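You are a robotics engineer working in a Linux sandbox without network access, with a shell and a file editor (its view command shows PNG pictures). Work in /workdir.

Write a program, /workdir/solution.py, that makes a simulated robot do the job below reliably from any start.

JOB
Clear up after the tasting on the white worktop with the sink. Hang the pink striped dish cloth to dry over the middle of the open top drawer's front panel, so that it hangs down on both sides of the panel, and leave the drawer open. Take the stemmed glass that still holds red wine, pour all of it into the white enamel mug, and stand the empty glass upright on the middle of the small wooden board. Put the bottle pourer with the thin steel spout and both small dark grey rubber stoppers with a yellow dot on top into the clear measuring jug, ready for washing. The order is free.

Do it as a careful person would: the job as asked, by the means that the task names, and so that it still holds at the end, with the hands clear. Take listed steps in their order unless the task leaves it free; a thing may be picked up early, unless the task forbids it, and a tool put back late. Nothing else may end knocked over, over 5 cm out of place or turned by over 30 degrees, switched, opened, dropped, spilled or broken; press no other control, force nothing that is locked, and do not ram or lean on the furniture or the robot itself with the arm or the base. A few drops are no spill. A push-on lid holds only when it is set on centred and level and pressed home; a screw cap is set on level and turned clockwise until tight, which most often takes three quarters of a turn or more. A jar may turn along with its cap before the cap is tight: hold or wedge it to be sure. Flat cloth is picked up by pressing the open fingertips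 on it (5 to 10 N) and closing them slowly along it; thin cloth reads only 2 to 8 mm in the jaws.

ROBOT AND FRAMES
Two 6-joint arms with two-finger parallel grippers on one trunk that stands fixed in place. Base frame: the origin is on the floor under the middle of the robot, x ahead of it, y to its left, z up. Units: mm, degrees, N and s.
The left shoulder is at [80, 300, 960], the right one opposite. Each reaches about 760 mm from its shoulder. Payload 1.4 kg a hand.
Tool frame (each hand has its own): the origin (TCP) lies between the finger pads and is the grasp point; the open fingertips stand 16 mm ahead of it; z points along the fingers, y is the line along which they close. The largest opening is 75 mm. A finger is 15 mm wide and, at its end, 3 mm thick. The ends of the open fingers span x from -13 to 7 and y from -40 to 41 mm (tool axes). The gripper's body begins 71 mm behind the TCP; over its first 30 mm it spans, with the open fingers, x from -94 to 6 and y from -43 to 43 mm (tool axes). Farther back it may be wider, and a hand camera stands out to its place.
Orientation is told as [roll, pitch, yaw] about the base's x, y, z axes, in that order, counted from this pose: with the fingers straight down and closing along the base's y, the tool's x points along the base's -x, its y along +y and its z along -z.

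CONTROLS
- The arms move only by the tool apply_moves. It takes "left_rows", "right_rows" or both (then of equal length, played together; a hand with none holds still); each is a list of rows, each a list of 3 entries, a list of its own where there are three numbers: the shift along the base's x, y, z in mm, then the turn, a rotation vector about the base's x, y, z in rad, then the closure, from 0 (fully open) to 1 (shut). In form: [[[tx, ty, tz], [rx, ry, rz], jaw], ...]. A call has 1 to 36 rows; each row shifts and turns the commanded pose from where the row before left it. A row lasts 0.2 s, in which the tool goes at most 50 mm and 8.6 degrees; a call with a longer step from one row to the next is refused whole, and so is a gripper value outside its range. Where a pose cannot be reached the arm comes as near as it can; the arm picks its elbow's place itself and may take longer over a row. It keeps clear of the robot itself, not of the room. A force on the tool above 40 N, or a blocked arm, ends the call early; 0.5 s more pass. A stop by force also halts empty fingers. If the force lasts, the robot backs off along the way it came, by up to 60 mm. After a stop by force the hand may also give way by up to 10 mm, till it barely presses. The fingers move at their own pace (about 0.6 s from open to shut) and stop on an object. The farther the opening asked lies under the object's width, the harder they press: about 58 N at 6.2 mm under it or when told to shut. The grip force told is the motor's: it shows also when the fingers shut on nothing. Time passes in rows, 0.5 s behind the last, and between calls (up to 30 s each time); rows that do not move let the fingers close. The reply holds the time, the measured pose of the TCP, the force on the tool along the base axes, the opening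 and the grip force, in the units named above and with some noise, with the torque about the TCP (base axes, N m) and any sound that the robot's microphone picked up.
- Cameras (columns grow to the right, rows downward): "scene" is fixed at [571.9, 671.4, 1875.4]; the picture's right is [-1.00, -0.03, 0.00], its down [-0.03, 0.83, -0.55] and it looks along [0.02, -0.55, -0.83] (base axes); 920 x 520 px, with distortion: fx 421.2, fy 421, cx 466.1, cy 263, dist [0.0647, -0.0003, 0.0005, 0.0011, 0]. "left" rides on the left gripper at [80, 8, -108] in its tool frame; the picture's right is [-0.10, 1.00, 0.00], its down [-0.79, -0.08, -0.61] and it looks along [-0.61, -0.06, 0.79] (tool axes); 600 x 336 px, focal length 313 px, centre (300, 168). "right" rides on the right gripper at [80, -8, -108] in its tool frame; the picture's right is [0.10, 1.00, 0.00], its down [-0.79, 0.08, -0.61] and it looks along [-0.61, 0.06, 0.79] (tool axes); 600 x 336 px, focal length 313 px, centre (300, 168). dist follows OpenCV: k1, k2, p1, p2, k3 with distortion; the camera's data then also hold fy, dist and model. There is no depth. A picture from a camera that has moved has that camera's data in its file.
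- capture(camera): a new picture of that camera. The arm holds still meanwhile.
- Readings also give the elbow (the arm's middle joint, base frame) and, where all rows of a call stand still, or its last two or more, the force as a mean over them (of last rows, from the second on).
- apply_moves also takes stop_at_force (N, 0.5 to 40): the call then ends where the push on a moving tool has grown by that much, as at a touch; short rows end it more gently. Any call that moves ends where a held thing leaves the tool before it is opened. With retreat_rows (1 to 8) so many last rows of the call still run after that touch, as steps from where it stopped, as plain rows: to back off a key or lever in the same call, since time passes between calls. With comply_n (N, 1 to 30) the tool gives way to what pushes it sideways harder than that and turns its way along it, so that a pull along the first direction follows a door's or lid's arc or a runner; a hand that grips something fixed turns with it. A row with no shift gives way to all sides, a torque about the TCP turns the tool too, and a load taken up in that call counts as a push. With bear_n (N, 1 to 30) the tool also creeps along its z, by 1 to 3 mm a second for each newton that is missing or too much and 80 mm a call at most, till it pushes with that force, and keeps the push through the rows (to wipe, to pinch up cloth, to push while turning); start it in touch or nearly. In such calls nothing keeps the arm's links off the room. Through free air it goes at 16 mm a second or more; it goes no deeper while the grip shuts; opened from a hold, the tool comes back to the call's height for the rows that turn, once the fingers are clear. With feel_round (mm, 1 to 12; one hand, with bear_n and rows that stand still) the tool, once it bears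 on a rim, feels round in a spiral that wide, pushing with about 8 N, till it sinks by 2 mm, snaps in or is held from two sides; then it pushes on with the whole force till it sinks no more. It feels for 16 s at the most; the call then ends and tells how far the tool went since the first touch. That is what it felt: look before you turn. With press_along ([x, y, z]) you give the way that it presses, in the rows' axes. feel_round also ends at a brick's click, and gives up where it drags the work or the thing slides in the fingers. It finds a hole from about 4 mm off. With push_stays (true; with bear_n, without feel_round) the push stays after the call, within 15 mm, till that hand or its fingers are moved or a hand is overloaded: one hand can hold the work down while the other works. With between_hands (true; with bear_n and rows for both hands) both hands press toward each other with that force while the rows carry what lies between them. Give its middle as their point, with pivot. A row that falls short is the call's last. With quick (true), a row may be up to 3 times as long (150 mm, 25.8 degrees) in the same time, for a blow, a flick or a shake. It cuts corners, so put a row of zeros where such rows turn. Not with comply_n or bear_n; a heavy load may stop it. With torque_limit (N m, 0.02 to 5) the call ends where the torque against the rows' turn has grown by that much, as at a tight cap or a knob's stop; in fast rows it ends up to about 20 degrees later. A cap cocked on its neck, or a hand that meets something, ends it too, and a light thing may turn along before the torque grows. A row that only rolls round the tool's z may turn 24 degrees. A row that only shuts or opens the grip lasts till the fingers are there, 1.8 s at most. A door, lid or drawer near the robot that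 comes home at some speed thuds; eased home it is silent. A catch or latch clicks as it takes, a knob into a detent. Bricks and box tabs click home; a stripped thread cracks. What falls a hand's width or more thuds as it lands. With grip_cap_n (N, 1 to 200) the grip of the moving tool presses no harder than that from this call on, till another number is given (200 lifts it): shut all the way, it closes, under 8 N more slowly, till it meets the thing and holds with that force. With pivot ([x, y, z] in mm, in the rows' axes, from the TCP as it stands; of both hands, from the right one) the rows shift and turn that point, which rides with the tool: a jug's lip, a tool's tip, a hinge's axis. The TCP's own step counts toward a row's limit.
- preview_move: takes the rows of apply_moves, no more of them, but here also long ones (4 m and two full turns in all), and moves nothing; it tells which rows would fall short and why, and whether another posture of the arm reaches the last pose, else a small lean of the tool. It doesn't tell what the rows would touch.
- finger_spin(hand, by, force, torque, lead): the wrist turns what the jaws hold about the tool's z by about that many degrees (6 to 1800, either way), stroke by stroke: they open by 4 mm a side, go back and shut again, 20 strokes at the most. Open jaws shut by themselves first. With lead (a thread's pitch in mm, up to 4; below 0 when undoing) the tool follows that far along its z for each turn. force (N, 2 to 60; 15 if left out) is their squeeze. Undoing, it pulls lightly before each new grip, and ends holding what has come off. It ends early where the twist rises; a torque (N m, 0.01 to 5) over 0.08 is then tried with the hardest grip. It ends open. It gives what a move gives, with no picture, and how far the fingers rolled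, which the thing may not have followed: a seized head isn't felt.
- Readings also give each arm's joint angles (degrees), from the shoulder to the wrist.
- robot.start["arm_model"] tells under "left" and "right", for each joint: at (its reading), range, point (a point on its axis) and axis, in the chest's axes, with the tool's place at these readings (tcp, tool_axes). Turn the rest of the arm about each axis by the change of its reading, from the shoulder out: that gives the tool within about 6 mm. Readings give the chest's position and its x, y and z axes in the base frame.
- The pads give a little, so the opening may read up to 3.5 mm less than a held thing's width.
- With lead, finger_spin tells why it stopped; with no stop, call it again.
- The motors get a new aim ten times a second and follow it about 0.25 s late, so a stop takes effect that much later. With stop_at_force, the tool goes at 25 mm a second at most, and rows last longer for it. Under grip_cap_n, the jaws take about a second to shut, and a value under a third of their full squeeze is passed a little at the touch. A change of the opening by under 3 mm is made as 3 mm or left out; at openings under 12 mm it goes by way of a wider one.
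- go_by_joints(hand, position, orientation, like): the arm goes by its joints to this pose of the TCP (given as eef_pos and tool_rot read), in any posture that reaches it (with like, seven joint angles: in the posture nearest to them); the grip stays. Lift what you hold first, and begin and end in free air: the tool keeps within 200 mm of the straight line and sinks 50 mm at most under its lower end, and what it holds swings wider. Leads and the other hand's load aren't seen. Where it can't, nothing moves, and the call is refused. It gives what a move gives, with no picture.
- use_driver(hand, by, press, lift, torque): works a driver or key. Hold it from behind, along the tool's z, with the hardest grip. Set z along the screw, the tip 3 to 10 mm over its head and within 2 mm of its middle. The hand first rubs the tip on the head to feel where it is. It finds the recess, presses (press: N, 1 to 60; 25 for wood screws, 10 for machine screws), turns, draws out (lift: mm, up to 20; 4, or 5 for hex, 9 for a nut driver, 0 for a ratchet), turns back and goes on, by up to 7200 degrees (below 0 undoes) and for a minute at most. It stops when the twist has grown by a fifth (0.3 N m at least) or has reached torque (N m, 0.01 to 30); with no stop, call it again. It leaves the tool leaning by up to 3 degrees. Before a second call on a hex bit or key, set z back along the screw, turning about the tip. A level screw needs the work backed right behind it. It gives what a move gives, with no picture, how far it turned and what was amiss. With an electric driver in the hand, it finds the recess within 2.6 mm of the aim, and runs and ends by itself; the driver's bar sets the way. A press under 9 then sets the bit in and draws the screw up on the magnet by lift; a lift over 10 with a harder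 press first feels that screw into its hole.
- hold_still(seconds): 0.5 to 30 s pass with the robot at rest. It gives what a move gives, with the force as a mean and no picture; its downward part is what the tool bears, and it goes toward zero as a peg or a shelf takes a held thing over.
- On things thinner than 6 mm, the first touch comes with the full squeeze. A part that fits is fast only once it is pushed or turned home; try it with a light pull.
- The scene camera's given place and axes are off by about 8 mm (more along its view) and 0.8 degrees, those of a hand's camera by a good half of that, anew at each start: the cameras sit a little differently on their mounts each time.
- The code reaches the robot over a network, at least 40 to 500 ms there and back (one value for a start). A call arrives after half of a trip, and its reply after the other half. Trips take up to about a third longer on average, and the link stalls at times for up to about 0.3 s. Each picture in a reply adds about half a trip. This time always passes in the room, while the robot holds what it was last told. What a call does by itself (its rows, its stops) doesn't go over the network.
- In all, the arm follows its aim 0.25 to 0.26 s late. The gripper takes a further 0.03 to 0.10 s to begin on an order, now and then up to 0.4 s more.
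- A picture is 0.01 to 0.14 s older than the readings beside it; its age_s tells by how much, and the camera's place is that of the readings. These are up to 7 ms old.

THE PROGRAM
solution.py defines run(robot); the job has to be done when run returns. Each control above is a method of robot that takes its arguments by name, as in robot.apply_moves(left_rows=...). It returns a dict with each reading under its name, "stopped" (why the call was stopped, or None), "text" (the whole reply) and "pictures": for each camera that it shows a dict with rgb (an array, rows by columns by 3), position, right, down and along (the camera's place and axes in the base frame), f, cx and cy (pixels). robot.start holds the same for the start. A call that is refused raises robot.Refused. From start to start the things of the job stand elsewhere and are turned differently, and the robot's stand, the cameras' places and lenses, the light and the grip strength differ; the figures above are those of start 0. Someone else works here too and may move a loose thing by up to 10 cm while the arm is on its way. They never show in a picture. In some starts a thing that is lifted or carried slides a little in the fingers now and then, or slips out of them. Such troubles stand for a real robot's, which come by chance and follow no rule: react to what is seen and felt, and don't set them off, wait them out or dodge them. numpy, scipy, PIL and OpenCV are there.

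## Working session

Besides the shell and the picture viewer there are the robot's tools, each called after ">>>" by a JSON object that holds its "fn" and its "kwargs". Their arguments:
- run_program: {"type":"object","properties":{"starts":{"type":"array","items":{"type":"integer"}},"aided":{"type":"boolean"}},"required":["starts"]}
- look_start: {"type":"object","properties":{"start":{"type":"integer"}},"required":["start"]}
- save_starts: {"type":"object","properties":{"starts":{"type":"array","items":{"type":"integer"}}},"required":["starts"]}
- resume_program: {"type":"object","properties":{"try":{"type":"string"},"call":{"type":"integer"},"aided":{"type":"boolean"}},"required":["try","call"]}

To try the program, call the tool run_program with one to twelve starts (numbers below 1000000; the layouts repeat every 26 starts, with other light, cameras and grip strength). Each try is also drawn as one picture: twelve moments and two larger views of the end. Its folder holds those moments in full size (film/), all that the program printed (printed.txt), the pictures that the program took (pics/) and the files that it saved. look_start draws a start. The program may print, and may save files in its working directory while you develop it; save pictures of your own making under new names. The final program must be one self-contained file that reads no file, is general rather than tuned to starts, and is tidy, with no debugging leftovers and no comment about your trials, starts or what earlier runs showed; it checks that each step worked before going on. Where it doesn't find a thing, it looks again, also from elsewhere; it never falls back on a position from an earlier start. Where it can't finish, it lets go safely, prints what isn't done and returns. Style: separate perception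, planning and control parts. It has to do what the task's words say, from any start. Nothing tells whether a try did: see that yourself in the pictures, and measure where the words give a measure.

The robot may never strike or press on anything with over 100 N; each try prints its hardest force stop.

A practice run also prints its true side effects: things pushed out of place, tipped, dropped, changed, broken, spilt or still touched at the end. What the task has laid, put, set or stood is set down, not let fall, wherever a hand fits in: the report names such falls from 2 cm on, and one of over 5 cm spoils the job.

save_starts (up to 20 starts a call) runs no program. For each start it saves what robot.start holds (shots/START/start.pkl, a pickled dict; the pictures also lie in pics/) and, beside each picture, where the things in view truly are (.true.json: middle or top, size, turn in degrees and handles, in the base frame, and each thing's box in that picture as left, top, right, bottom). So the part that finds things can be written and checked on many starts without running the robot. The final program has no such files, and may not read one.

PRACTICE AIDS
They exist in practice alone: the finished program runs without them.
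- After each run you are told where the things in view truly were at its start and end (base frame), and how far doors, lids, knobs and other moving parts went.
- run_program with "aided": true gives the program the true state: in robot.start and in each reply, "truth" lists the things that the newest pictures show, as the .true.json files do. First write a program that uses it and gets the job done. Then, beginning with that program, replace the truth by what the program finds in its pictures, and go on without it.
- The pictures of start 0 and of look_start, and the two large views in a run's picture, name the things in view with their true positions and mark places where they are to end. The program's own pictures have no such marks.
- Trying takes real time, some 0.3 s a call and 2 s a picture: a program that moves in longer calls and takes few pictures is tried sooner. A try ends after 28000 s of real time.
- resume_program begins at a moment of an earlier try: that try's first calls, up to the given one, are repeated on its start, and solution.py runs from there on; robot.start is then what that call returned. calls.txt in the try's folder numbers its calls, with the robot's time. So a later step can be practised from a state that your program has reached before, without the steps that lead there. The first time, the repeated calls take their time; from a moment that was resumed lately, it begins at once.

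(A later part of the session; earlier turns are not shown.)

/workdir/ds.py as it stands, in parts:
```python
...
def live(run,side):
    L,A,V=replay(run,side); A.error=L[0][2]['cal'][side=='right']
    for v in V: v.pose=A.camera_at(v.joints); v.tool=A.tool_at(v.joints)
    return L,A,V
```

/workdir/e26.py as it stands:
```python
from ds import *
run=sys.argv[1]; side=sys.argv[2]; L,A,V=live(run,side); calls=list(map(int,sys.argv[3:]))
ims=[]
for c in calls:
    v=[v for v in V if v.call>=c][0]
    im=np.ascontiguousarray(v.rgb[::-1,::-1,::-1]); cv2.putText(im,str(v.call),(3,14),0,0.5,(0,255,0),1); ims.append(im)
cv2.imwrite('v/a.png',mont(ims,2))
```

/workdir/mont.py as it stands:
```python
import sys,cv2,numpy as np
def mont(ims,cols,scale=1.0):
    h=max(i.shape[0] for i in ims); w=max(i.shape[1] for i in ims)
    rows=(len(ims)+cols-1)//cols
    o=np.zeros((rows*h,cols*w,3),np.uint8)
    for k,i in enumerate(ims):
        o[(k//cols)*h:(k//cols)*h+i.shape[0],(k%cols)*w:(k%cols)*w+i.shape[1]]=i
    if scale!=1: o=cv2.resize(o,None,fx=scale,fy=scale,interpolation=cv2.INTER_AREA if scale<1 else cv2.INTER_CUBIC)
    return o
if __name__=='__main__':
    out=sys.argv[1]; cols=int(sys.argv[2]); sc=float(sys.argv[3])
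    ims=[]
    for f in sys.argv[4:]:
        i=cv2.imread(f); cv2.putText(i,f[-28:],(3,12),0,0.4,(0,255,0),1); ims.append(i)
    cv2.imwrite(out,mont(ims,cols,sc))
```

>>> {"fn": "run_program", "kwargs": {"starts": [300,301,302,303,304,305,306,307,308,309]}}

```text
start 300: the program ran to its end; ended at 397 s after 173 calls; force stops 0; side effects: none; picture: runs/021_start300/film.png
truly, at the start (base frame, mm): dish cloth middle [721.0, -199.0, 911.0], its own corners [[563.0, -354.0, 908.0], [865.0, -357.0, 911.0], [873.0, -53.0, 911.0], [571.0, -51.0, 910.0]], 100% lying open; used tasting glass middle [650.0, 200.0, 986.0], turned 0.0 degrees; enamel mug middle [785.0, 190.0, 950.0], turned 0.0 degrees; wooden box lid middle [665.0, 40.0, 915.0], turned 86.0 degrees; vacuum stopper middle [610.0, 280.0, 927.0], turned 0.0 degrees; measuring jug middle [626.0, 475.0, 984.0], turned 90.0 degrees; vacuum stopper middle [610.0, 340.0, 927.0], turned 0.0 degrees; bottle pourer middle [687.0, 310.0, 948.0], turned 0.0 degrees; top drawer middle [674.0, -209.0, 787.0], slid to 150.0 (shut 0.0, open 475.0); opened wine bottle middle [355.0, -665.0, 1030.0], turned 180.0 degrees; opened wine bottle middle [245.0, -665.0, 1030.0], turned 180.0 degrees
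truly, at the end (base frame, mm): dish cloth middle [462.0, -216.0, 818.0], its own corners [[416.0, -345.0, 741.0], [533.0, -280.0, 768.0], [533.0, -137.0, 768.0], [416.0, -95.0, 734.0]], 27% lying open; used tasting glass middle [664.0, 40.0, 996.0], turned -20.0 degrees; enamel mug middle [785.0, 190.0, 950.0], turned 0.0 degrees; wooden box lid middle [665.0, 40.0, 915.0], turned 86.0 degrees; vacuum stopper middle [655.0, 470.0, 932.0], turned -18.0 degrees; measuring jug middle [626.0, 475.0, 984.0], turned 90.0 degrees; vacuum stopper middle [602.0, 478.0, 948.0], turned -171.0 degrees; bottle pourer middle [602.0, 447.0, 946.0], turned -78.0 degrees; opened wine bottle middle [355.0, -665.0, 1030.0], turned 180.0 degrees; opened wine bottle middle [245.0, -665.0, 1030.0], turned 180.0 degrees; top drawer middle [674.0, -209.0, 787.0], slid to 150.0 (shut 0.0, open 475.0)
truly, parts that move: top drawer slides from 0 (shut) to 475 (open) mm: 150 at the start, 150 to 150 on the way, 150 at the end; kettle switch turns from 0 (shut) to 14 (open) degrees: 0 at the start, 0 to 0 on the way, 0 at the end; second drawer slides from 0 (shut) to 475 (open) mm: 0 at the start, 0 to 0 on the way, 0 at the end; spray bottle trigger turns from 0 (shut) to 20 (open) degrees: -0 at the start, -0 to -0 on the way, -0 at the end; tap spout turns from 0 (shut) to 60 (open) degrees: 0 at the start, 0 to 0 on the way, 0 at the end
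  [note] 115 heard: thud
The job is done.

start 301: the program ran to its end; ended at 417 s after 169 calls; force stops 0; side effects: none; picture: runs/021_start301/film.png
truly, at the start (base frame, mm): dish cloth middle [721.0, -199.0, 911.0], its own corners [[563.0, -354.0, 907.0], [865.0, -357.0, 911.0], [873.0, -53.0, 911.0], [571.0, -51.0, 910.0]], 100% lying open; used tasting glass middle [650.0, 200.0, 986.0], turned 0.0 degrees; enamel mug middle [785.0, 190.0, 950.0], turned 0.0 degrees; wooden box lid middle [669.0, 27.0, 915.0], turned -12.0 degrees; vacuum stopper middle [610.0, 280.0, 927.0], turned 0.0 degrees; measuring jug middle [626.0, 475.0, 984.0], turned 90.0 degrees; vacuum stopper middle [610.0, 340.0, 927.0], turned 0.0 degrees; bottle pourer middle [687.0, 310.0, 948.0], turned 0.0 degrees; top drawer middle [674.0, -209.0, 787.0], slid to 150.0 (shut 0.0, open 475.0); opened wine bottle middle [355.0, -665.0, 1030.0], turned 180.0 degrees; opened wine bottle middle [245.0, -665.0, 1030.0], turned 180.0 degrees
truly, at the end (base frame, mm): dish cloth middle [460.0, -213.0, 818.0], its own corners [[426.0, -348.0, 716.0], [517.0, -314.0, 770.0], [531.0, -119.0, 768.0], [398.0, -88.0, 777.0]], 30% lying open; used tasting glass middle [667.0, 26.0, 996.0], turned -15.0 degrees; enamel mug middle [785.0, 190.0, 950.0], turned 0.0 degrees; wooden box lid middle [669.0, 27.0, 915.0], turned -12.0 degrees; vacuum stopper middle [651.0, 459.0, 932.0], turned 41.0 degrees; measuring jug middle [626.0, 475.0, 984.0], turned 90.0 degrees; vacuum stopper middle [626.0, 486.0, 933.0], turned -17.0 degrees; bottle pourer middle [627.0, 446.0, 951.0], turned -46.0 degrees; opened wine bottle middle [355.0, -665.0, 1030.0], turned 180.0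 degrees; opened wine bottle middle [245.0, -665.0, 1030.0], turned 180.0 degrees; top drawer middle [674.0, -209.0, 787.0], slid to 150.0 (shut 0.0, open 475.0)
truly, parts that move: top drawer slides from 0 (shut) to 475 (open) mm: 150 at the start, 150 to 150 on the way, 150 at the end; kettle switch turns from 0 (shut) to 14 (open) degrees: 0 at the start, 0 to 0 on the way, 0 at the end; second drawer slides from 0 (shut) to 475 (open) mm: 0 at the start, 0 to 0 on the way, 0 at the end; spray bottle trigger turns from 0 (shut) to 20 (open) degrees: -0 at the start, -0 to -0 on the way, -0 at the end; tap spout turns from 0 (shut) to 60 (open) degrees: 0 at the start, 0 to 0 on the way, 0 at the end
  [note] 111 heard: thud
The job is done.

start 302: the program ran to its end; ended at 434 s after 181 calls; force stops 0; side effects: none; picture: runs/021_start302/film.png
truly, at the start (base frame, mm): dish cloth middle [721.0, -199.0, 911.0], its own corners [[563.0, -354.0, 907.0], [865.0, -357.0, 911.0], [873.0, -53.0, 911.0], [571.0, -51.0, 910.0]], 100% lying open; used tasting glass middle [650.0, 200.0, 986.0], turned 0.0 degrees; enamel mug middle [785.0, 190.0, 950.0], turned 0.0 degrees; wooden box lid middle [716.0, 46.0, 915.0], turned 81.0 degrees; vacuum stopper middle [610.0, 280.0, 927.0], turned 0.0 degrees; measuring jug middle [626.0, 475.0, 984.0], turned 90.0 degrees; vacuum stopper middle [610.0, 340.0, 927.0], turned 0.0 degrees; bottle pourer middle [687.0, 310.0, 948.0], turned 0.0 degrees; top drawer middle [674.0, -209.0, 787.0], slid to 150.0 (shut 0.0, open 475.0); opened wine bottle middle [355.0, -665.0, 1030.0], turned 180.0 degrees; opened wine bottle middle [245.0, -665.0, 1030.0], turned 180.0 degrees
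truly, at the end (base frame, mm): dish cloth middle [463.0, -219.0, 820.0], its own corners [[424.0, -333.0, 719.0], [516.0, -323.0, 769.0], [548.0, -143.0, 768.0], [428.0, -165.0, 770.0]], 32% lying open; used tasting glass middle [713.0, 47.0, 996.0], turned -15.0 degrees; enamel mug middle [785.0, 190.0, 950.0], turned 0.0 degrees; wooden box lid middle [716.0, 46.0, 915.0], turned 81.0 degrees; vacuum stopper middle [637.0, 434.0, 931.0], turned -162.0 degrees; measuring jug middle [626.0, 475.0, 984.0], turned 90.0 degrees; vacuum stopper middle [651.0, 465.0, 932.0], turned 43.0 degrees; bottle pourer middle [607.0, 485.0, 950.0], turned -78.0 degrees; opened wine bottle middle [355.0, -665.0, 1030.0], turned 180.0 degrees; opened wine bottle middle [245.0, -665.0, 1030.0], turned 180.0 degrees; top drawer middle [674.0, -209.0, 787.0], slid to 150.0 (shut 0.0, open 475.0)
truly, parts that move: top drawer slides from 0 (shut) to 475 (open) mm: 150 at the start, 150 to 150 on the way, 150 at the end; kettle switch turns from 0 (shut) to 14 (open) degrees: 0 at the start, 0 to 0 on the way, 0 at the end; second drawer slides from 0 (shut) to 475 (open) mm: 0 at the start, 0 to 0 on the way, 0 at the end; spray bottle trigger turns from 0 (shut) to 20 (open) degrees: -0 at the start, -0 to -0 on the way, -0 at the end; tap spout turns from 0 (shut) to 60 (open) degrees: 0 at the start, 0 to 0 on the way, 0 at the end
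  [note] 121 heard: thud
  [note] 142 heard: thud
  [note] 168 heard: thud
The job is done.

start 303: the program ran to its end; ended at 488 s after 206 calls; force stops 0; side effects: none; picture: runs/021_start303/film.png
truly, at the start (base frame, mm): dish cloth middle [721.0, -199.0, 911.0], its own corners [[563.0, -354.0, 907.0], [865.0, -357.0, 911.0], [873.0, -53.0, 911.0], [571.0, -51.0, 910.0]], 100% lying open; used tasting glass middle [650.0, 200.0, 986.0], turned 0.0 degrees; enamel mug middle [785.0, 190.0, 950.0], turned 0.0 degrees; wooden box lid middle [694.0, 58.0, 915.0], turned 16.0 degrees; vacuum stopper middle [610.0, 280.0, 927.0], turned 0.0 degrees; measuring jug middle [626.0, 475.0, 984.0], turned 90.0 degrees; vacuum stopper middle [610.0, 340.0, 927.0], turned 0.0 degrees; bottle pourer middle [687.0, 310.0, 948.0], turned 0.0 degrees; top drawer middle [674.0, -209.0, 787.0], slid to 150.0 (shut 0.0, open 475.0); opened wine bottle middle [355.0, -665.0, 1030.0], turned 180.0 degrees; opened wine bottle middle [245.0, -665.0, 1030.0], turned 180.0 degrees
truly, at the end (base frame, mm): dish cloth middle [465.0, -210.0, 818.0], its own corners [[416.0, -349.0, 741.0], [539.0, -292.0, 768.0], [546.0, -126.0, 768.0], [420.0, -85.0, 742.0]], 31% lying open; used tasting glass middle [693.0, 57.0, 996.0], turned -12.0 degrees; enamel mug middle [785.0, 190.0, 950.0], turned 0.0 degrees; wooden box lid middle [694.0, 58.0, 915.0], turned 16.0 degrees; vacuum stopper middle [604.0, 474.0, 932.0], turned 27.0 degrees; measuring jug middle [626.0, 475.0, 984.0], turned 90.0 degrees; vacuum stopper middle [642.0, 484.0, 932.0], turned -42.0 degrees; bottle pourer middle [619.0, 436.0, 945.0], turned 9.0 degrees; opened wine bottle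 middle [355.0, -665.0, 1030.0], turned 180.0 degrees; opened wine bottle middle [245.0, -665.0, 1030.0], turned 180.0 degrees; top drawer middle [674.0, -209.0, 787.0], slid to 150.0 (shut 0.0, open 475.0)
truly, parts that move: top drawer slides from 0 (shut) to 475 (open) mm: 150 at the start, 150 to 150 on the way, 150 at the end; kettle switch turns from 0 (shut) to 14 (open) degrees: 0 at the start, 0 to 0 on the way, 0 at the end; second drawer slides from 0 (shut) to 475 (open) mm: 0 at the start, 0 to 0 on the way, 0 at the end; spray bottle trigger turns from 0 (shut) to 20 (open) degrees: -0 at the start, -0 to -0 on the way, -0 at the end; tap spout turns from 0 (shut) to 60 (open) degrees: 0 at the start, 0 to 0 on the way, 0 at the end
Trouble: the glass was not found.
Trouble: the stopper is no longer where it was found.
  [note] 148 heard: thud
  [note] 172 heard: thud
The job is done.

start 304: the program ran to its end; ended at 403 s after 194 calls; force stops 0; side effects: none; picture: runs/021_start304/film.png
truly, at the start (base frame, mm): dish cloth middle [721.0, -199.0, 911.0], its own corners [[563.0, -354.0, 907.0], [865.0, -357.0, 911.0], [873.0, -53.0, 911.0], [571.0, -51.0, 910.0]], 100% lying open; used tasting glass middle [650.0, 200.0, 986.0], turned 0.0 degrees; enamel mug middle [785.0, 190.0, 950.0], turned 0.0 degrees; wooden box lid middle [643.0, 51.0, 915.0], turned -99.0 degrees; vacuum stopper middle [610.0, 280.0, 927.0], turned 0.0 degrees; measuring jug middle [626.0, 475.0, 984.0], turned 90.0 degrees; vacuum stopper middle [610.0, 340.0, 927.0], turned 0.0 degrees; bottle pourer middle [687.0, 310.0, 948.0], turned 0.0 degrees; top drawer middle [674.0, -209.0, 787.0], slid to 150.0 (shut 0.0, open 475.0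); opened wine bottle middle [355.0, -665.0, 1030.0], turned 180.0 degrees; opened wine bottle middle [245.0, -665.0, 1030.0], turned 180.0 degrees
truly, at the end (base frame, mm): dish cloth middle [465.0, -214.0, 820.0], its own corners [[428.0, -348.0, 727.0], [533.0, -310.0, 768.0], [530.0, -159.0, 768.0], [420.0, -84.0, 766.0]], 29% lying open; used tasting glass middle [641.0, 51.0, 996.0], turned -14.0 degrees; enamel mug middle [785.0, 190.0, 950.0], turned 0.0 degrees; wooden box lid middle [643.0, 51.0, 915.0], turned -99.0 degrees; vacuum stopper middle [643.0, 443.0, 932.0], turned 95.0 degrees; measuring jug middle [626.0, 475.0, 984.0], turned 90.0 degrees; vacuum stopper middle [648.0, 478.0, 936.0], turned -91.0 degrees; bottle pourer middle [606.0, 459.0, 933.0], turned 21.0 degrees; opened wine bottle middle [355.0, -665.0, 1030.0], turned 180.0 degrees; opened wine bottle middle [245.0, -665.0, 1030.0], turned 180.0 degrees; top drawer middle [674.0, -209.0, 787.0], slid to 150.0 (shut 0.0, open 475.0)
truly, parts that move: top drawer slides from 0 (shut) to 475 (open) mm: 150 at the start, 150 to 150 on the way, 150 at the end; kettle switch turns from 0 (shut) to 14 (open) degrees: 0 at the start, 0 to 0 on the way, 0 at the end; second drawer slides from 0 (shut) to 475 (open) mm: 0 at the start, 0 to 0 on the way, 0 at the end; spray bottle trigger turns from 0 (shut) to 20 (open) degrees: -0 at the start, -0 to -0 on the way, -0 at the end; tap spout turns from 0 (shut) to 60 (open) degrees: 0 at the start, 0 to 0 on the way, 0 at the end
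Trouble: the glass was not found.
  [note] 135 heard: thud
The job is done.

start 305: the program ran to its end; ended at 735 s after 343 calls; force stops 0; side effects: none; picture: runs/021_start305/film.png
truly, at the start (base frame, mm): dish cloth middle [721.0, -199.0, 911.0], its own corners [[563.0, -354.0, 907.0], [865.0, -357.0, 911.0], [873.0, -53.0, 911.0], [571.0, -51.0, 910.0]], 100% lying open; used tasting glass middle [650.0, 200.0, 986.0], turned 0.0 degrees; enamel mug middle [785.0, 190.0, 950.0], turned 0.0 degrees; wooden box lid middle [696.0, 40.0, 915.0], turned -13.0 degrees; vacuum stopper middle [610.0, 280.0, 927.0], turned 0.0 degrees; measuring jug middle [626.0, 475.0, 984.0], turned 90.0 degrees; vacuum stopper middle [610.0, 340.0, 927.0], turned 0.0 degrees; bottle pourer middle [687.0, 310.0, 948.0], turned 0.0 degrees; top drawer middle [674.0, -209.0, 787.0], slid to 150.0 (shut 0.0, open 475.0); opened wine bottle middle [355.0, -665.0, 1030.0], turned 180.0 degrees; opened wine bottle middle [245.0, -665.0, 1030.0], turned 180.0 degrees
truly, at the end (base frame, mm): dish cloth middle [461.0, -211.0, 821.0], its own corners [[424.0, -346.0, 729.0], [528.0, -289.0, 768.0], [536.0, -137.0, 768.0], [432.0, -170.0, 761.0]], 30% lying open; used tasting glass middle [695.0, 41.0, 996.0], turned -17.0 degrees; enamel mug middle [785.0, 190.0, 950.0], turned 0.0 degrees; wooden box lid middle [696.0, 40.0, 915.0], turned -12.0 degrees; vacuum stopper middle [636.0, 434.0, 932.0], turned 88.0 degrees; measuring jug middle [626.0, 475.0, 984.0], turned 90.0 degrees; vacuum stopper middle [610.0, 340.0, 927.0], turned 0.0 degrees; bottle pourer middle [687.0, 310.0, 948.0], turned 0.0 degrees; opened wine bottle middle [355.0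, -665.0, 1030.0], turned 180.0 degrees; opened wine bottle middle [245.0, -665.0, 1030.0], turned 180.0 degrees; top drawer middle [674.0, -209.0, 787.0], slid to 150.0 (shut 0.0, open 475.0)
truly, parts that move: top drawer slides from 0 (shut) to 475 (open) mm: 150 at the start, 150 to 150 on the way, 150 at the end; kettle switch turns from 0 (shut) to 14 (open) degrees: 0 at the start, 0 to 0 on the way, 0 at the end; spray bottle trigger turns from 0 (shut) to 20 (open) degrees: -0 at the start, -0 to -0 on the way, -0 at the end; tap spout turns from 0 (shut) to 60 (open) degrees: 0 at the start, 0 to 0 on the way, 0 at the end
  [stopped] 55 stopped in row 7 (left hand): the held thing left the tool; the commanded pose is now the measured one
Trouble: the glass slipped in the fingers.
Trouble: the stopper is no longer where it was found.
  [note] 194 heard: thud
Trouble: the left hand was stopped: it does not come to its place.
Trouble: the left hand was stopped: it does not come to its place.
Trouble: the left hand was stopped: it does not come to its place.
Trouble: the left hand was stopped: it does not come to its place.
Trouble: the left hand was stopped: it does not come to its place.
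Not done: putting the pourer and the stoppers into the jug.

start 306: the program ran to its end; ended at 409 s after 178 calls; force stops 0; side effects: none; picture: runs/021_start306/film.png
truly, at the start (base frame, mm): dish cloth middle [721.0, -199.0, 911.0], its own corners [[563.0, -354.0, 907.0], [865.0, -357.0, 911.0], [873.0, -53.0, 911.0], [571.0, -51.0, 910.0]], 100% lying open; used tasting glass middle [650.0, 200.0, 986.0], turned 0.0 degrees; enamel mug middle [785.0, 190.0, 950.0], turned 0.0 degrees; wooden box lid middle [728.0, 38.0, 915.0], turned -179.0 degrees; vacuum stopper middle [610.0, 280.0, 927.0], turned 0.0 degrees; measuring jug middle [626.0, 475.0, 984.0], turned 90.0 degrees; vacuum stopper middle [610.0, 340.0, 927.0], turned 0.0 degrees; bottle pourer middle [687.0, 310.0, 948.0], turned 0.0 degrees; top drawer middle [674.0, -209.0, 787.0], slid to 150.0 (shut 0.0, open 475.0)
truly, at the end (base frame, mm): dish cloth middle [463.0, -214.0, 820.0], its own corners [[424.0, -333.0, 718.0], [520.0, -329.0, 770.0], [546.0, -120.0, 768.0], [415.0, -83.0, 789.0]], 33% lying open; used tasting glass middle [721.0, 41.0, 996.0], turned -15.0 degrees; enamel mug middle [785.0, 190.0, 950.0], turned 0.0 degrees; wooden box lid middle [728.0, 38.0, 915.0], turned -179.0 degrees; vacuum stopper middle [634.0, 485.0, 931.0], turned -48.0 degrees; measuring jug middle [626.0, 474.0, 984.0], turned 90.0 degrees; vacuum stopper middle [631.0, 430.0, 935.0], turned 0.0 degrees; bottle pourer middle [597.0, 459.0, 949.0], turned 107.0 degrees; top drawer middle [674.0, -209.0, 787.0], slid to 150.0 (shut 0.0, open 475.0)
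truly, parts that move: top drawer slides from 0 (shut) to 475 (open) mm: 150 at the start, 150 to 150 on the way, 150 at the end; kettle switch turns from 0 (shut) to 14 (open) degrees: 0 at the start, 0 to 0 on the way, 0 at the end; spray bottle trigger turns from 0 (shut) to 20 (open) degrees: -0 at the start, -0 to -0 on the way, -0 at the end; tap spout turns from 0 (shut) to 60 (open) degrees: 0 at the start, 0 to 0 on the way, 0 at the end
  [note] 119 heard: thud
  [note] 142 heard: thud
  [note] 166 heard: thud
The job is done.

start 307: the program ran to its end; ended at 868 s after 295 calls; force stops 0; side effects: none; picture: runs/021_start307/film.png
truly, at the start (base frame, mm): dish cloth middle [721.0, -249.0, 911.0], its own corners [[563.0, -404.0, 907.0], [865.0, -407.0, 911.0], [873.0, -103.0, 911.0], [571.0, -101.0, 910.0]], 100% lying open; used tasting glass middle [650.0, 150.0, 986.0], turned 0.0 degrees; enamel mug middle [785.0, 140.0, 950.0], turned 0.0 degrees; wooden box lid middle [663.0, -25.0, 915.0], turned -10.0 degrees; vacuum stopper middle [610.0, 230.0, 927.0], turned 0.0 degrees; measuring jug middle [626.0, 425.0, 984.0], turned 90.0 degrees; vacuum stopper middle [610.0, 290.0, 927.0], turned 0.0 degrees; bottle pourer middle [687.0, 260.0, 948.0], turned 0.0 degrees; top drawer middle [674.0, -259.0, 787.0], slid to 150.0 (shut 0.0, open 475.0); opened wine bottle middle [355.0, -715.0, 1030.0], turned 180.0 degrees
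truly, at the end (base frame, mm): dish cloth middle [461.0, -265.0, 816.0], its own corners [[419.0, -397.0, 721.0], [515.0, -362.0, 768.0], [534.0, -181.0, 768.0], [418.0, -136.0, 734.0]], 28% lying open; used tasting glass middle [664.0, -28.0, 996.0], turned -15.0 degrees; enamel mug middle [785.0, 140.0, 950.0], turned 0.0 degrees; wooden box lid middle [663.0, -25.0, 915.0], turned -10.0 degrees; vacuum stopper middle [617.0, 361.0, 931.0], turned -73.0 degrees; measuring jug middle [626.0, 400.0, 984.0], turned 89.0 degrees; vacuum stopper middle [650.0, 372.0, 932.0], turned 17.0 degrees; bottle pourer middle [608.0, 385.0, 934.0], turned -43.0 degrees; top drawer middle [674.0, -259.0, 787.0], slid to 150.0 (shut 0.0, open 475.0); opened wine bottle middle [355.0, -715.0, 1030.0], turned 180.0 degrees; opened wine bottle middle [245.0, -715.0, 1030.0], turned 180.0 degrees
truly, parts that move: top drawer slides from 0 (shut) to 475 (open) mm: 150 at the start, 150 to 150 on the way, 150 at the end; kettle switch turns from 0 (shut) to 14 (open) degrees: 0 at the start, 0 to 0 on the way, 0 at the end; second drawer slides from 0 (shut) to 475 (open) mm: 0 at the start, 0 to 0 on the way, 0 at the end; spray bottle trigger turns from 0 (shut) to 20 (open) degrees: -0 at the start, -0 to -0 on the way, -0 at the end; tap spout turns from 0 (shut) to 60 (open) degrees: 0 at the start, 0 to 0 on the way, 0 at the end; tap lever turns from 0 (shut) to 40 (open) degrees: 0 at the start, 0 to 0 on the way, 0 at the end
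Trouble: the stopper is no longer where it was found.
  [note] 133 heard: thud
Trouble: the jug is empty.
Trouble: the stopper is no longer where it was found.
Trouble: the fingers did not close on the stopper.
Trouble: the fingers did not close on the stopper.
Trouble: the stopper is no longer where it was found.
Not done: putting the pourer and the stoppers into the jug.

start 308: the program ran to its end; ended at 404 s after 171 calls; force stops 0; side effects: none; picture: runs/021_start308/film.png
truly, at the start (base frame, mm): dish cloth middle [721.0, -199.0, 911.0], its own corners [[563.0, -354.0, 907.0], [865.0, -357.0, 911.0], [873.0, -53.0, 911.0], [571.0, -51.0, 910.0]], 100% lying open; used tasting glass middle [650.0, 200.0, 986.0], turned 0.0 degrees; enamel mug middle [785.0, 190.0, 950.0], turned 0.0 degrees; wooden box lid middle [658.0, 42.0, 915.0], turned 91.0 degrees; vacuum stopper middle [610.0, 280.0, 927.0], turned 0.0 degrees; measuring jug middle [626.0, 475.0, 984.0], turned 90.0 degrees; vacuum stopper middle [610.0, 340.0, 927.0], turned 0.0 degrees; bottle pourer middle [687.0, 310.0, 948.0], turned 0.0 degrees; top drawer middle [674.0, -209.0, 787.0], slid to 150.0 (shut 0.0, open 475.0); opened wine bottle middle [355.0, -665.0, 1030.0], turned 180.0 degrees; opened wine bottle middle [245.0, -665.0, 1030.0], turned 180.0 degrees
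truly, at the end (base frame, mm): dish cloth middle [463.0, -216.0, 819.0], its own corners [[423.0, -351.0, 728.0], [531.0, -306.0, 768.0], [533.0, -171.0, 768.0], [439.0, -149.0, 764.0]], 27% lying open; used tasting glass middle [659.0, 40.0, 996.0], turned -14.0 degrees; enamel mug middle [785.0, 190.0, 950.0], turned 0.0 degrees; wooden box lid middle [658.0, 42.0, 915.0], turned 91.0 degrees; vacuum stopper middle [651.0, 461.0, 932.0], turned 90.0 degrees; measuring jug middle [626.0, 475.0, 984.0], turned 90.0 degrees; vacuum stopper middle [606.0, 443.0, 934.0], turned -88.0 degrees; bottle pourer middle [629.0, 480.0, 948.0], turned -14.0 degrees; opened wine bottle middle [355.0, -665.0, 1030.0], turned 180.0 degrees; opened wine bottle middle [245.0, -665.0, 1030.0], turned 180.0 degrees; top drawer middle [674.0, -209.0, 787.0], slid to 150.0 (shut 0.0, open 475.0)
truly, parts that move: top drawer slides from 0 (shut) to 475 (open) mm: 150 at the start, 150 to 150 on the way, 150 at the end; kettle switch turns from 0 (shut) to 14 (open) degrees: 0 at the start, 0 to 0 on the way, 0 at the end; second drawer slides from 0 (shut) to 475 (open) mm: 0 at the start, 0 to 0 on the way, 0 at the end; spray bottle trigger turns from 0 (shut) to 20 (open) degrees: -0 at the start, -0 to -0 on the way, -0 at the end; tap spout turns from 0 (shut) to 60 (open) degrees: 0 at the start, 0 to 0 on the way, 0 at the end
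  [note] 114 heard: thud
  [note] 159 heard: thud
The job is done.

start 309: the program ran to its end; ended at 381 s after 181 calls; force stops 0; side effects: none; picture: runs/021_start309/film.png
truly, at the start (base frame, mm): dish cloth middle [721.0, -199.0, 911.0], its own corners [[563.0, -354.0, 907.0], [865.0, -357.0, 911.0], [873.0, -53.0, 911.0], [571.0, -51.0, 910.0]], 100% lying open; used tasting glass middle [650.0, 200.0, 986.0], turned 0.0 degrees; enamel mug middle [785.0, 190.0, 950.0], turned 0.0 degrees; wooden box lid middle [636.0, 53.0, 915.0], turned -74.0 degrees; vacuum stopper middle [610.0, 280.0, 927.0], turned 0.0 degrees; measuring jug middle [626.0, 475.0, 984.0], turned 90.0 degrees; vacuum stopper middle [610.0, 340.0, 927.0], turned 0.0 degrees; bottle pourer middle [687.0, 310.0, 948.0], turned 0.0 degrees; top drawer middle [674.0, -209.0, 787.0], slid to 150.0 (shut 0.0, open 475.0); opened wine bottle middle [355.0, -665.0, 1030.0], turned 180.0 degrees; opened wine bottle middle [245.0, -665.0, 1030.0], turned 180.0 degrees
truly, at the end (base frame, mm): dish cloth middle [461.0, -212.0, 822.0], its own corners [[434.0, -255.0, 729.0], [506.0, -303.0, 772.0], [521.0, -175.0, 768.0], [431.0, -164.0, 768.0]], 26% lying open; used tasting glass middle [633.0, 51.0, 996.0], turned -15.0 degrees; enamel mug middle [785.0, 190.0, 950.0], turned 0.0 degrees; wooden box lid middle [636.0, 53.0, 915.0], turned -74.0 degrees; vacuum stopper middle [647.0, 479.0, 932.0], turned 13.0 degrees; measuring jug middle [626.0, 475.0, 984.0], turned 90.0 degrees; vacuum stopper middle [628.0, 437.0, 931.0], turned 61.0 degrees; bottle pourer middle [613.0, 472.0, 950.0], turned 8.0 degrees; opened wine bottle middle [355.0, -665.0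, 1030.0], turned 180.0 degrees; opened wine bottle middle [245.0, -665.0, 1030.0], turned 180.0 degrees; top drawer middle [674.0, -209.0, 787.0], slid to 150.0 (shut 0.0, open 475.0)
truly, parts that move: top drawer slides from 0 (shut) to 475 (open) mm: 150 at the start, 150 to 150 on the way, 150 at the end; kettle switch turns from 0 (shut) to 14 (open) degrees: 0 at the start, 0 to 0 on the way, 0 at the end; spray bottle trigger turns from 0 (shut) to 20 (open) degrees: -0 at the start, -0 to -0 on the way, -0 at the end; tap spout turns from 0 (shut) to 60 (open) degrees: 0 at the start, 0 to 0 on the way, 0 at the end; tap lever turns from 0 (shut) to 40 (open) degrees: 0 at the start, 0 to 0 on the way, 0 at the end
  [note] 120 heard: thud
The job is done.
```

```bash
cd /workdir; for s in 303 304; do echo == $s; head -8 runs/021_start$s/detail.txt | cut -c1-260; done; echo == 305; cut -c1-260 runs/021_start305/detail.txt | sed -n '5,200p' | grep -v "sight_in_hand"; echo == 307;  cut -c1-300 runs/021_start307/detail.txt | sed -n '1p;14,200p'
```

```text
== 303
 #27 get_bearings 577.0 [ 474.3 -208.7  878. ] mug[768. 190. 910.]0.13 board[696.  59. 910.]0.43 stopper[611. 341. 910.]0.37 stopper[610. 281. 910.]0.30 pourer[686. 311. 910.]0.29 jug[627. 460. 910.]0.20
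 #41 set_opening 2.3 err [2.2 0.6 2.6]
 #46 set_opening 60.5 err [ 1.1 -1.2  1.1]
 #49 hanging_cloth (158.0, -8.0)
 #62 survey jug[628. 460. 910.]0.23 mug[768. 189. 910.]0.12 board[696.  59. 910.]0.44 glass[650. 201. 910.]0.07 stopper[611. 341. 910.]0.41 stopper[609. 281. 910.]0.35 pourer[687. 311. 910.]0.30
 #65 sight glass [ 0.7  2.6 -0.6] 0.28
 #67 sight glass [0.7 3.3 0.3] 0.26
 #70 set_opening 62.6 err [ 1.3 -0.3  0.4]
== 304
 #27 get_bearings 575.0 [ 469.7 -209.3  878. ] mug[764. 189. 910.]0.14 board[641.  52. 910.]0.38 stopper[607. 339. 910.]0.40 stopper[607. 280. 910.]0.38 pourer[683. 310. 910.]0.26 jug[625. 460. 910.]0.22
 #38 move err [4.4 0.4 5.9] at [ 599. -198.  924.] e47
 #40 set_opening 2.3 err [ 4.4 -0.9  4.6]
 #45 set_opening 60.3 err [ 1.7 -2.   0. ]
 #48 hanging_cloth (182.0, -10.0)
 #61 survey jug[626. 459. 910.]0.23 mug[765. 189. 910.]0.18 board[640.  52. 910.]0.43 glass[646. 201. 910.]0.11 stopper[607. 339. 910.]0.42 stopper[606. 280. 910.]0.40 pourer[684. 310. 910.]0.30
 #64 sight glass [ 1.6  3.6 -3.8] 0.26
 #66 sight glass [ 2.2  2.7 -4.6] 0.24
== 305
 #50 sight glass [ 0.2  0.1 -0.8] 0.29
 #52 sight glass [ 0.5  0.1 -1.6] 0.24
 #54 set_opening 62.6 err [-0.1 -0.5  2.3]
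 #57 move err [ 3.2 -0.2 12.8] at [ 651.  200. 1053.] e93
 #60 set_opening 75.0 err [-1.3  0.1 -5.4]
 #61 move err [ -1.4  -0.1 -10.5] at [ 577.  212. 1059.] e114
 #62 move err [ -1.   -0.2 -14.8] at [ 400.  300. 1090.] e77
 #73 survey jug[626. 459. 910.]0.21 mug[768. 190. 910.]0.17 board[697.  41. 910.]0.45 glass[643. 201. 910.]0.15 stopper[610. 341. 910.]0.42 stopper[609. 281. 910.]0.39 pourer[686. 311. 910.]0.30
 #77 sight glass [ 0.7  1.8 -1.5] 0.26
 #79 sight glass [ 1.4  3.5 -2.1] 0.20
 #81 set_opening 63.2 err [-0.2 -0.5 -0.5]
 #86 is_in_place mug True
 #104 move err [-1.6 -0.2 -7. ] at [ 759.  138. 1082.] e56
 #112 move err [-1.3  0.3 -9.9] at [ 759.  141. 1090.] e56
 #120 move err [ -1.   -0.6 -11.2] at [ 760.  144. 1097.] e55
 #123 move err [ -0.2   1.  -20.1] at [ 763.  135. 1065.] e42
 #129 is_in_place board True
 #132 set_opening 75.0 err [-0.5  0.8  0.7]
 #143 survey glass[696.  44. 920.]0.16 jug[626. 459. 910.]0.23 mug[768. 190. 910.]0.22 board[697.  41. 910.]0.45 stopper[610. 341. 910.]0.43 stopper[609. 281. 910.]0.43 pourer[687. 311. 910.]0.34
 #147 sight stopper [ 4.8  2.7 11. ] 0.01
 #159 survey glass[696.  44. 920.]0.16 jug[626. 459. 910.]0.23 mug[769. 189. 910.]0.19 board[697.  41. 910.]0.47 stopper[610. 341. 910.]0.41 stopper[668. 207. 910.]0.24 pourer[686. 311. 910.]0.31
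 #167 survey glass[696.  44. 920.]0.16 jug[626. 459. 910.]0.22 mug[766. 189. 910.]0.21 board[697.  40. 910.]0.46 stopper[610. 341. 910.]0.43 stopper[668. 207. 910.]0.23 pourer[687. 311. 910.]0.32
 #172 sight stopper [0.9 2.4 1. ] 0.40
 #179 move err [ 1.1 -0.7 12.2] at [669. 209. 936.] e44
 #180 set_opening 22.7 err [ 0.7 -1.7 12.5]
 #181 move err [ 1.1 -1.2  9.8] at [654. 211. 961.] e47
 #183 is_in_place jug True
 #192 move err [-0.7 -0.7 10.1] at [ 632.  464. 1083.] e40
 #193 move err [ 1.1 -0.2 13.4] at [ 632.  464. 1056.] e32
 #194 set_opening 40.7 err [ 0.7  0.3 11.3]
 #204 survey glass[696.  44. 920.]0.16 jug[628. 461. 910.]0.19 mug[769. 189. 910.]0.24 board[696.  41. 910.]0.45 stopper[610. 340. 910.]0.43 pourer[686. 311. 910.]0.33
 #208 sight pourer [0.6 2.4 1.8] 0.28
 #227 survey glass[696.  44. 920.]0.16 jug[627. 460. 910.]0.21 mug[768. 189. 910.]0.19 board[697.  41. 910.]0.46 stopper[610. 341. 910.]0.42 pourer[685. 311. 910.]0.30
 #235 survey glass[696.  44. 920.]0.16 jug[626. 459. 910.]0.19 mug[766. 189. 910.]0.22 board[697.  40. 910.]0.45 stopper[610. 341. 910.]0.42 pourer[687. 311. 910.]0.33
 #238 sight pourer [0.4 2.5 1. ] 0.27
 #257 survey glass[696.  44. 920.]0.16 jug[628. 461. 910.]0.21 mug[768. 189. 910.]0.19 board[697.  41. 910.]0.47 stopper[610. 341. 910.]0.42 pourer[685. 311. 910.]0.30
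 #265 survey glass[696.  44. 920.]0.16 jug[625. 459. 910.]0.20 mug[769. 190. 910.]0.23 board[697.  40. 910.]0.45 stopper[609. 340. 910.]0.42 pourer[686. 311. 910.]0.32
 #269 sight pourer [0.6 2.4 1.8] 0.27
 #288 survey glass[696.  44. 920.]0.16 jug[627. 461. 910.]0.21 mug[768. 189. 910.]0.20 board[697.  41. 910.]0.46 stopper[610. 341. 910.]0.43 pourer[685. 311. 910.]0.31
 #296 survey glass[696.  44. 920.]0.16 jug[626. 459. 910.]0.18 mug[768. 189. 910.]0.23 board[697.  40. 910.]0.46 stopper[610. 341. 910.]0.44 pourer[685. 311. 910.]0.32
 #302 sight pourer [0.6 2.4 1.8] 0.27
 #321 survey glass[696.  44. 920.]0.16 jug[628. 461. 910.]0.21 mug[769. 189. 910.]0.20 board[697.  40. 910.]0.46 stopper[610. 341. 910.]0.42 pourer[685. 311. 910.]0.30
 #329 survey glass[696.  44. 920.]0.16 jug[628. 461. 910.]0.20 mug[767. 189. 910.]0.22 board[697.  40. 910.]0.45 stopper[610. 341. 910.]0.43 pourer[686. 311. 910.]0.33
 #333 sight pourer [0.6 2.4 1.8] 0.30
== 307
 #27 get_bearings 582.0 [ 475.3 -261.3  878. ] glass[655. 151. 910.]0.12 mug[774. 139. 910.]0.11 board[670. -27. 910.]0.43 stopper[615. 291. 910.]0.36 stopper[614. 231. 910.]0.34 pourer[692. 261. 910.]0.28 jug[633. 410. 910.]0.20
 #99 survey glass[670. -27. 920.]0.13 jug[633. 410. 910.]0.21 mug[771. 140. 910.]0.18 board[668. -27. 910.]0.44 stopper[614. 291. 910.]0.36 stopper[613. 231. 910.]0.34 pourer[692. 260. 910.]0.29
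 #101 sight stopper [ 7.8  9.1 -5.2] 0.01
 #113 survey glass[670. -27. 920.]0.13 jug[633. 410. 910.]0.21 mug[773. 139. 910.]0.17 board[669. -26. 910.]0.45 stopper[615. 291. 910.]0.37 stopper[673. 156. 910.]0.17 pourer[691. 261. 910.]0.28
 #121 survey glass[670. -27. 920.]0.13 jug[633. 411. 910.]0.21 mug[771. 141. 910.]0.16 board[669. -26. 910.]0.43 stopper[615. 291. 910.]0.37 stopper[673. 157. 910.]0.17 pourer[692. 260. 910.]0.28
 #123 sight stopper [-0.  -1.   0.7] 0.31
 #125 set_opening 23.0 err [-1.1  0.9  1.5]
 #128 is_in_place jug True
 #133 set_opening 41.0 err [ 0.9 -1.5  0.5]
 #143 survey glass[670. -27. 920.]0.13 jug[636. 411. 910.]0.21 mug[773. 139. 910.]0.17 board[669. -27. 910.]0.44 stopper[616. 291. 910.]0.38 pourer[692. 260. 910.]0.29
 #155 survey glass[670. -27. 920.]0.13 jug[634. 412. 910.]0.19 mug[773. 140. 910.]0.19 board[670. -25. 910.]0.46 stopper[615. 291. 910.]0.35 pourer[691. 261. 910.]0.26 stopper[711. 570. 910.]0.13
 #163 survey glass[670. -27. 920.]0.13 jug[634. 412. 910.]0.20 mug[771. 140. 910.]0.18 board[669. -27. 910.]0.44 stopper[615. 291. 910.]0.38 pourer[692. 260. 910.]0.30 stopper[710. 571. 910.]0.13
 #165 sight pourer [0.5 1.6 0.9] 0.26
 #167 set_opening 30.8 err [0.1 1.4 2.1]
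 #170 is_in_place jug True
 #174 set_opening 41.0 err [-1.4  0.9  2.2]
 #184 survey glass[670. -27. 920.]0.13 jug[635. 412. 910.]0.20 mug[773. 139. 910.]0.18 board[669. -27. 910.]0.44 stopper[615. 291. 910.]0.37 stopper[708. 568. 910.]0.13
 #186 sight stopper [0.2 1.6 0.5] 0.36
 #188 set_opening 24.6 err [0.5 0.8 1.2]
 #191 is_in_place jug True
 #196 set_opening 41.0 err [ 0.2 -0.5 -0.2]
 #206 survey glass[670. -27. 920.]0.13 jug[633. 411. 910.]0.19 mug[771. 141. 910.]0.19 board[668. -27. 910.]0.44 stopper[711. 569. 910.]0.13
 #208 sight stopper [  0.4 -10.9  -2.7] 0.08
 #220 survey glass[670. -27. 920.]0.13 jug[635. 403. 910.]0.18 mug[773. 140. 910.]0.19 board[669. -25. 910.]0.44 stopper[714. 530. 910.]0.12
 #228 survey glass[670. -27. 920.]0.13 jug[635. 405. 910.]0.18 mug[772. 140. 910.]0.19 board[669. -27. 910.]0.43 stopper[714. 266. 910.]0.13
 #230 sight stopper [ 0.3  4.5 -2.2] 0.16
 #232 set_opening 0.0 err [-1.2  2.   1.9]
 #233 set_opening 51.9 err [-0.9  0.9  3. ]
 #254 survey glass[670. -27. 920.]0.13 jug[635. 402. 910.]0.17 mug[771. 141. 910.]0.18 board[669. -26. 910.]0.40
 #262 survey glass[670. -27. 920.]0.13 jug[634. 404. 910.]0.19 mug[771. 140. 910.]0.18 board[669. -27. 910.]0.44 stopper[713. 266. 910.]0.13
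 #264 sight stopper [ 0.2  3.6 -2.3] 0.16
 #266 set_opening 0.0 err [-0.5  1.1  2.3]
 #267 set_opening 51.9 err [-0.3  0.3  2.8]
 #280 survey glass[670. -27. 920.]0.13 jug[635. 403. 910.]0.17 mug[772. 141. 910.]0.20 board[669. -25. 910.]0.46 stopper[721. 261. 910.]0.13
 #288 survey glass[670. -27. 920.]0.13 jug[636. 405. 910.]0.18 mug[771. 140. 910.]0.17 board[668. -27. 910.]0.44 stopper[711. 559. 910.]0.13
 #292 sight stopper [  0.4 -11.8  -2.7] 0.10
```

```bash
cd /workdir; python3 e26.py runs/021_start307 left 137 139 141 143; cp v/a.png v/b.png; python3 - <<'E'
from ds import *
L,A,V=live('runs/021_start305','left')
def show(a,b):
  for i in range(a,b):
    n,k,r=L[i]
    if n!='apply_moves' or 'left_rows' not in k: continue
    R=k['left_rows']; s=np.sum([x[0] for x in R],0); w=np.degrees(np.sum([x[1] for x in R],0))
    print(i,len(R),s,w,'->',r['left_eef_pos'],r['left_tool_rot'],'F',np.array(r['left_force']),r['left_width'],r['stopped'] or '',[x for x in r if 'reach' in x or 'short' in x])
show(53,64); show(114,127); show(168,182); show(204,218)
E
```

```text
53 9 [40.6 -7.2 -0.5] [-0.  -0.1 -0. ] -> [661.3, 197.3, 994.1] [4.0, -80.6, -12.8] F [-5.3  1.  -0.4] 75.0  []
54 3 [0. 0. 0.] [0. 0. 0.] -> [661.3, 197.2, 994.3] [3.7, -80.6, -12.6] F [-2.4  0.6  1. ] 62.6  []
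55 9 [ 0.8 -0.1 76.3] [-0.8 -4.7  0. ] -> [664.9, 197.7, 1051.4] [4.9, -84.2, -13.7] F [ 0.  -0.3  0.1] 48.3 stopped in row 7 (left hand): the held thing left the tool; the commanded pose is now the measured one []
57 7 [-1.3 -2.  -6.7] [ 0.6  2.8 -0.1] -> [665.0, 196.9, 1051.2] [4.6, -82.8, -13.4] F [-2.8  0.9  0.6] 48.1  []
58 6 [ -3.9   0.7 -27.9] [ 0.8  4.3 -0. ] -> [664.9, 196.8, 1050.3] [4.6, -82.5, -13.4] F [-3.7  0.4  1. ] 48.1  []
59 5 [-2.   0.4 22.3] [-0.2 -1.4  0. ] -> [663.3, 197.0, 1051.0] [5.0, -81.8, -13.8] F [0.9 0.  1.1] 48.1  []
60 6 [0. 0. 0.] [0. 0. 0.] -> [659.8, 197.4, 1041.1] [4.3, -79.1, -13.1] F [ 1.5  0.6 -1.3] 75.0  []
61 11 [-73.8  13.2  -1.2] [-0.1 -0.7  0. ] -> [585.9, 210.2, 1033.4] [4.1, -78.3, -13.0] F [ 4.7 -0.7  0.6] 75.0  []
62 13 [-182.2   91.6   29.4] [ 4.9 57.1  8.5] -> [401.6, 299.5, 1067.8] [1.3, -22.2, -1.1] F [-4.6 -0.1 -2.5] 75.0  []
114 6 [0.1 3.  6.8] [-3.9  0.8 -0.2] -> [772.9, 137.6, 1070.8] [-89.7, 24.8, 75.7] F [-0.2 -1.  -4.6] 61.9  []
115 5 [0. 0. 0.] [0. 0. 0.] -> [772.9, 137.8, 1071.2] [-89.7, 24.8, 75.7] F [ 0.1 -0.5 -3.9] 61.9  []
116 5 [0. 0. 0.] [0. 0. 0.] -> [773.1, 137.9, 1071.6] [-89.8, 24.8, 75.7] F [-1.1  0.  -4.3] 61.9  []
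117 5 [0. 0. 0.] [0. 0. 0.] -> [773.1, 138.0, 1072.0] [-89.8, 24.8, 75.7] F [-0.6 -0.4 -3.7] 61.9  []
118 5 [0. 0. 0.] [0. 0. 0.] -> [773.0, 138.4, 1072.5] [-89.8, 24.8, 75.7] F [-0.6 -0.2 -4.1] 61.9  []
119 5 [0. 0. 0.] [0. 0. 0.] -> [773.0, 138.6, 1072.8] [-89.9, 24.8, 75.7] F [ 0.  -1.  -4.4] 61.9  []
120 5 [0. 0. 0.] [0. 0. 0.] -> [773.0, 138.5, 1073.1] [-89.9, 24.8, 75.7] F [ 0.2 -0.9 -3.1] 61.9  []
123 25 [  3.1 -12.9 -37.4] [ 84.7 -13.7   2.8] -> [772.7, 131.6, 1032.9] [-74.1, -59.3, 62.9] F [-8.8  1.4 -5.8] 61.9  []
124 12 [-69.1 -92.3 -25.9] [ 30.9  -2.8 -10.9] -> [702.5, 39.0, 1018.1] [2.4, -76.5, -23.6] F [-2.5  1.3 -3. ] 61.9  []
125 5 [ 0.6 -0.4  5.7] [-0.6 -1.4 -0. ] -> [702.0, 38.5, 1021.4] [3.1, -77.4, -24.2] F [ 8.1 -2.3 -0.4] 61.9  []
126 5 [0.9 0.2 3.9] [-0.5 -0.9 -0.1] -> [703.0, 37.8, 1026.4] [3.1, -78.5, -24.4] F [14.  -6.7 -1. ] 61.9  []
168 10 [158.3  11.3 -93.1] [-1.4 -6.7 -1. ] -> [637.7, 209.5, 955.8] [1.6, -40.7, -9.5] F [-8.1  0.8 -1.6] 51.9  []
169 5 [-2.2  0.9  5.7] [-0.4 -2.  -0.1] -> [638.2, 210.3, 949.0] [1.4, -42.2, -9.7] F [ 2.9 -0.7 -0.5] 51.9  []
170 5 [-0.1 -0.3  5.4] [-0.1 -0.5  0.3] -> [638.7, 210.2, 951.9] [1.4, -42.5, -9.7] F [ 2.2 -1.4 -0.8] 51.9  []
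171 5 [-0.1 -0.3  4.1] [-0.1 -0.4  0.3] -> [638.8, 210.1, 954.3] [1.4, -42.8, -9.6] F [ 0.8  0.2 -1.5] 51.9  []
173 9 [ 34.3  -1.8 -40.4] [ 0.3  1.7 -0.2] -> [672.7, 207.3, 932.6] [1.4, -43.1, -9.5] F [-0.9  0.1  0.5] 51.9  []
174 5 [ 0.5 -0.6  7.9] [-0.2 -1.3 -0.1] -> [674.3, 206.9, 930.9] [1.4, -43.4, -9.5] F [-3.1 -0.1 -1.7] 51.9  []
175 5 [ 0.2 -0.2  7.4] [-0.1 -0.7 -0.1] -> [674.2, 206.8, 933.6] [1.4, -43.7, -9.5] F [-0.4  0.6 -1.8] 51.9  []
176 5 [0.1 0.  3.8] [-0.1 -0.4 -0.1] -> [674.5, 206.9, 935.5] [1.4, -43.8, -9.5] F [-1.7 -0.3 -1.3] 51.9  []
177 5 [ 0.  -0.3  4.2] [-0.1 -0.4 -0.1] -> [674.0, 207.1, 939.3] [1.4, -44.3, -9.5] F [-1.9  0.6 -2.6] 51.9  []
178 5 [-0.2 -0.5 -8.2] [ 0.1  0.8 -0.1] -> [673.0, 207.6, 939.1] [1.5, -44.2, -9.8] F [-2.4  0.3 -1.3] 51.9  []
179 5 [-0.5 -1.1 -9.8] [0.  0.9 0.4] -> [673.5, 206.4, 938.7] [1.3, -44.3, -9.5] F [-5.3  1.3 -0.4] 51.9  []
180 3 [0. 0. 0.] [0. 0. 0.] -> [673.1, 205.4, 939.0] [1.1, -44.3, -9.4] F [ 4.2 -0.6  3. ] 22.7  []
181 7 [-17.5   2.8  37. ] [-0.1 -0.7  0. ] -> [658.7, 208.3, 961.2] [1.1, -44.0, -9.3] F [ 5.7 -1.   0.3] 22.7  []
205 11 [173.7 108.9 -90.2] [-0.8 -5.9  8.5] -> [654.6, 307.7, 959.3] [1.6, -40.9, -0.1] F [-8.  -1.3 -1.6] 51.7  []
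206 5 [ 1.2 -1.   8. ] [-0.2 -2.6 -0. ] -> [657.4, 307.4, 954.5] [1.6, -42.5, -0.1] F [ 6.8 -0.7  1.5] 51.7  []
207 5 [-0.1 -0.3  6.5] [-0.2 -0.6 -0. ] -> [657.4, 307.3, 960.2] [1.6, -43.0, -0.1] F [ 4.7 -0.5  0.2] 51.7  []
209 9 [ 34.1   3.5 -39.9] [ 0.2  1.8 -0.1] -> [687.9, 308.2, 917.4] [1.4, -40.2, -0.1] F [ 8.3 -0.5 -0.2] 51.7  []
210 5 [ 1.3  0.3 10.7] [ 0.  -1.5  0. ] -> [693.7, 309.2, 940.6] [1.2, -43.8, 0.0] F [-3.2 -1.4 -1.6] 51.7  []
211 5 [ 0.4  0.7 21.2] [ 0.3 -2.2  0.2] -> [693.2, 309.8, 961.3] [1.6, -46.0, -0.3] F [-11.4  -1.4  -3.6] 51.7  []
212 5 [ -0.1  -0.5 -17. ] [-0.3  1.6  0.2] -> [693.5, 310.3, 944.1] [1.3, -43.9, 0.0] F [ 7.4 -0.3  2.7] 51.7  []
213 5 [ 0.1 -1.9 17. ] [ 0.1 -1.6 -0. ] -> [693.3, 309.5, 960.5] [1.4, -45.6, 0.0] F [-1.5  0.5 -0.6] 51.7  []
214 5 [-0.   0.1 -0. ] [ 0.   0.  -0.1] -> [693.3, 309.5, 960.7] [1.4, -45.6, 0.0] F [-1.3 -0.2 -0.6] 51.7  []
215 5 [-0.   0.1 -0. ] [ 0.   0.  -0.1] -> [693.3, 309.5, 960.7] [1.4, -45.6, 0.0] F [ 0.2  0.  -0.7] 51.7  []
216 27 [-291.5  -10.3  116.2] [ 0.2 23.5 -0.7] -> [401.4, 299.1, 1078.3] [1.4, -22.5, -1.0] F [-4.2 -0.8 -2.3] 51.7  []
```

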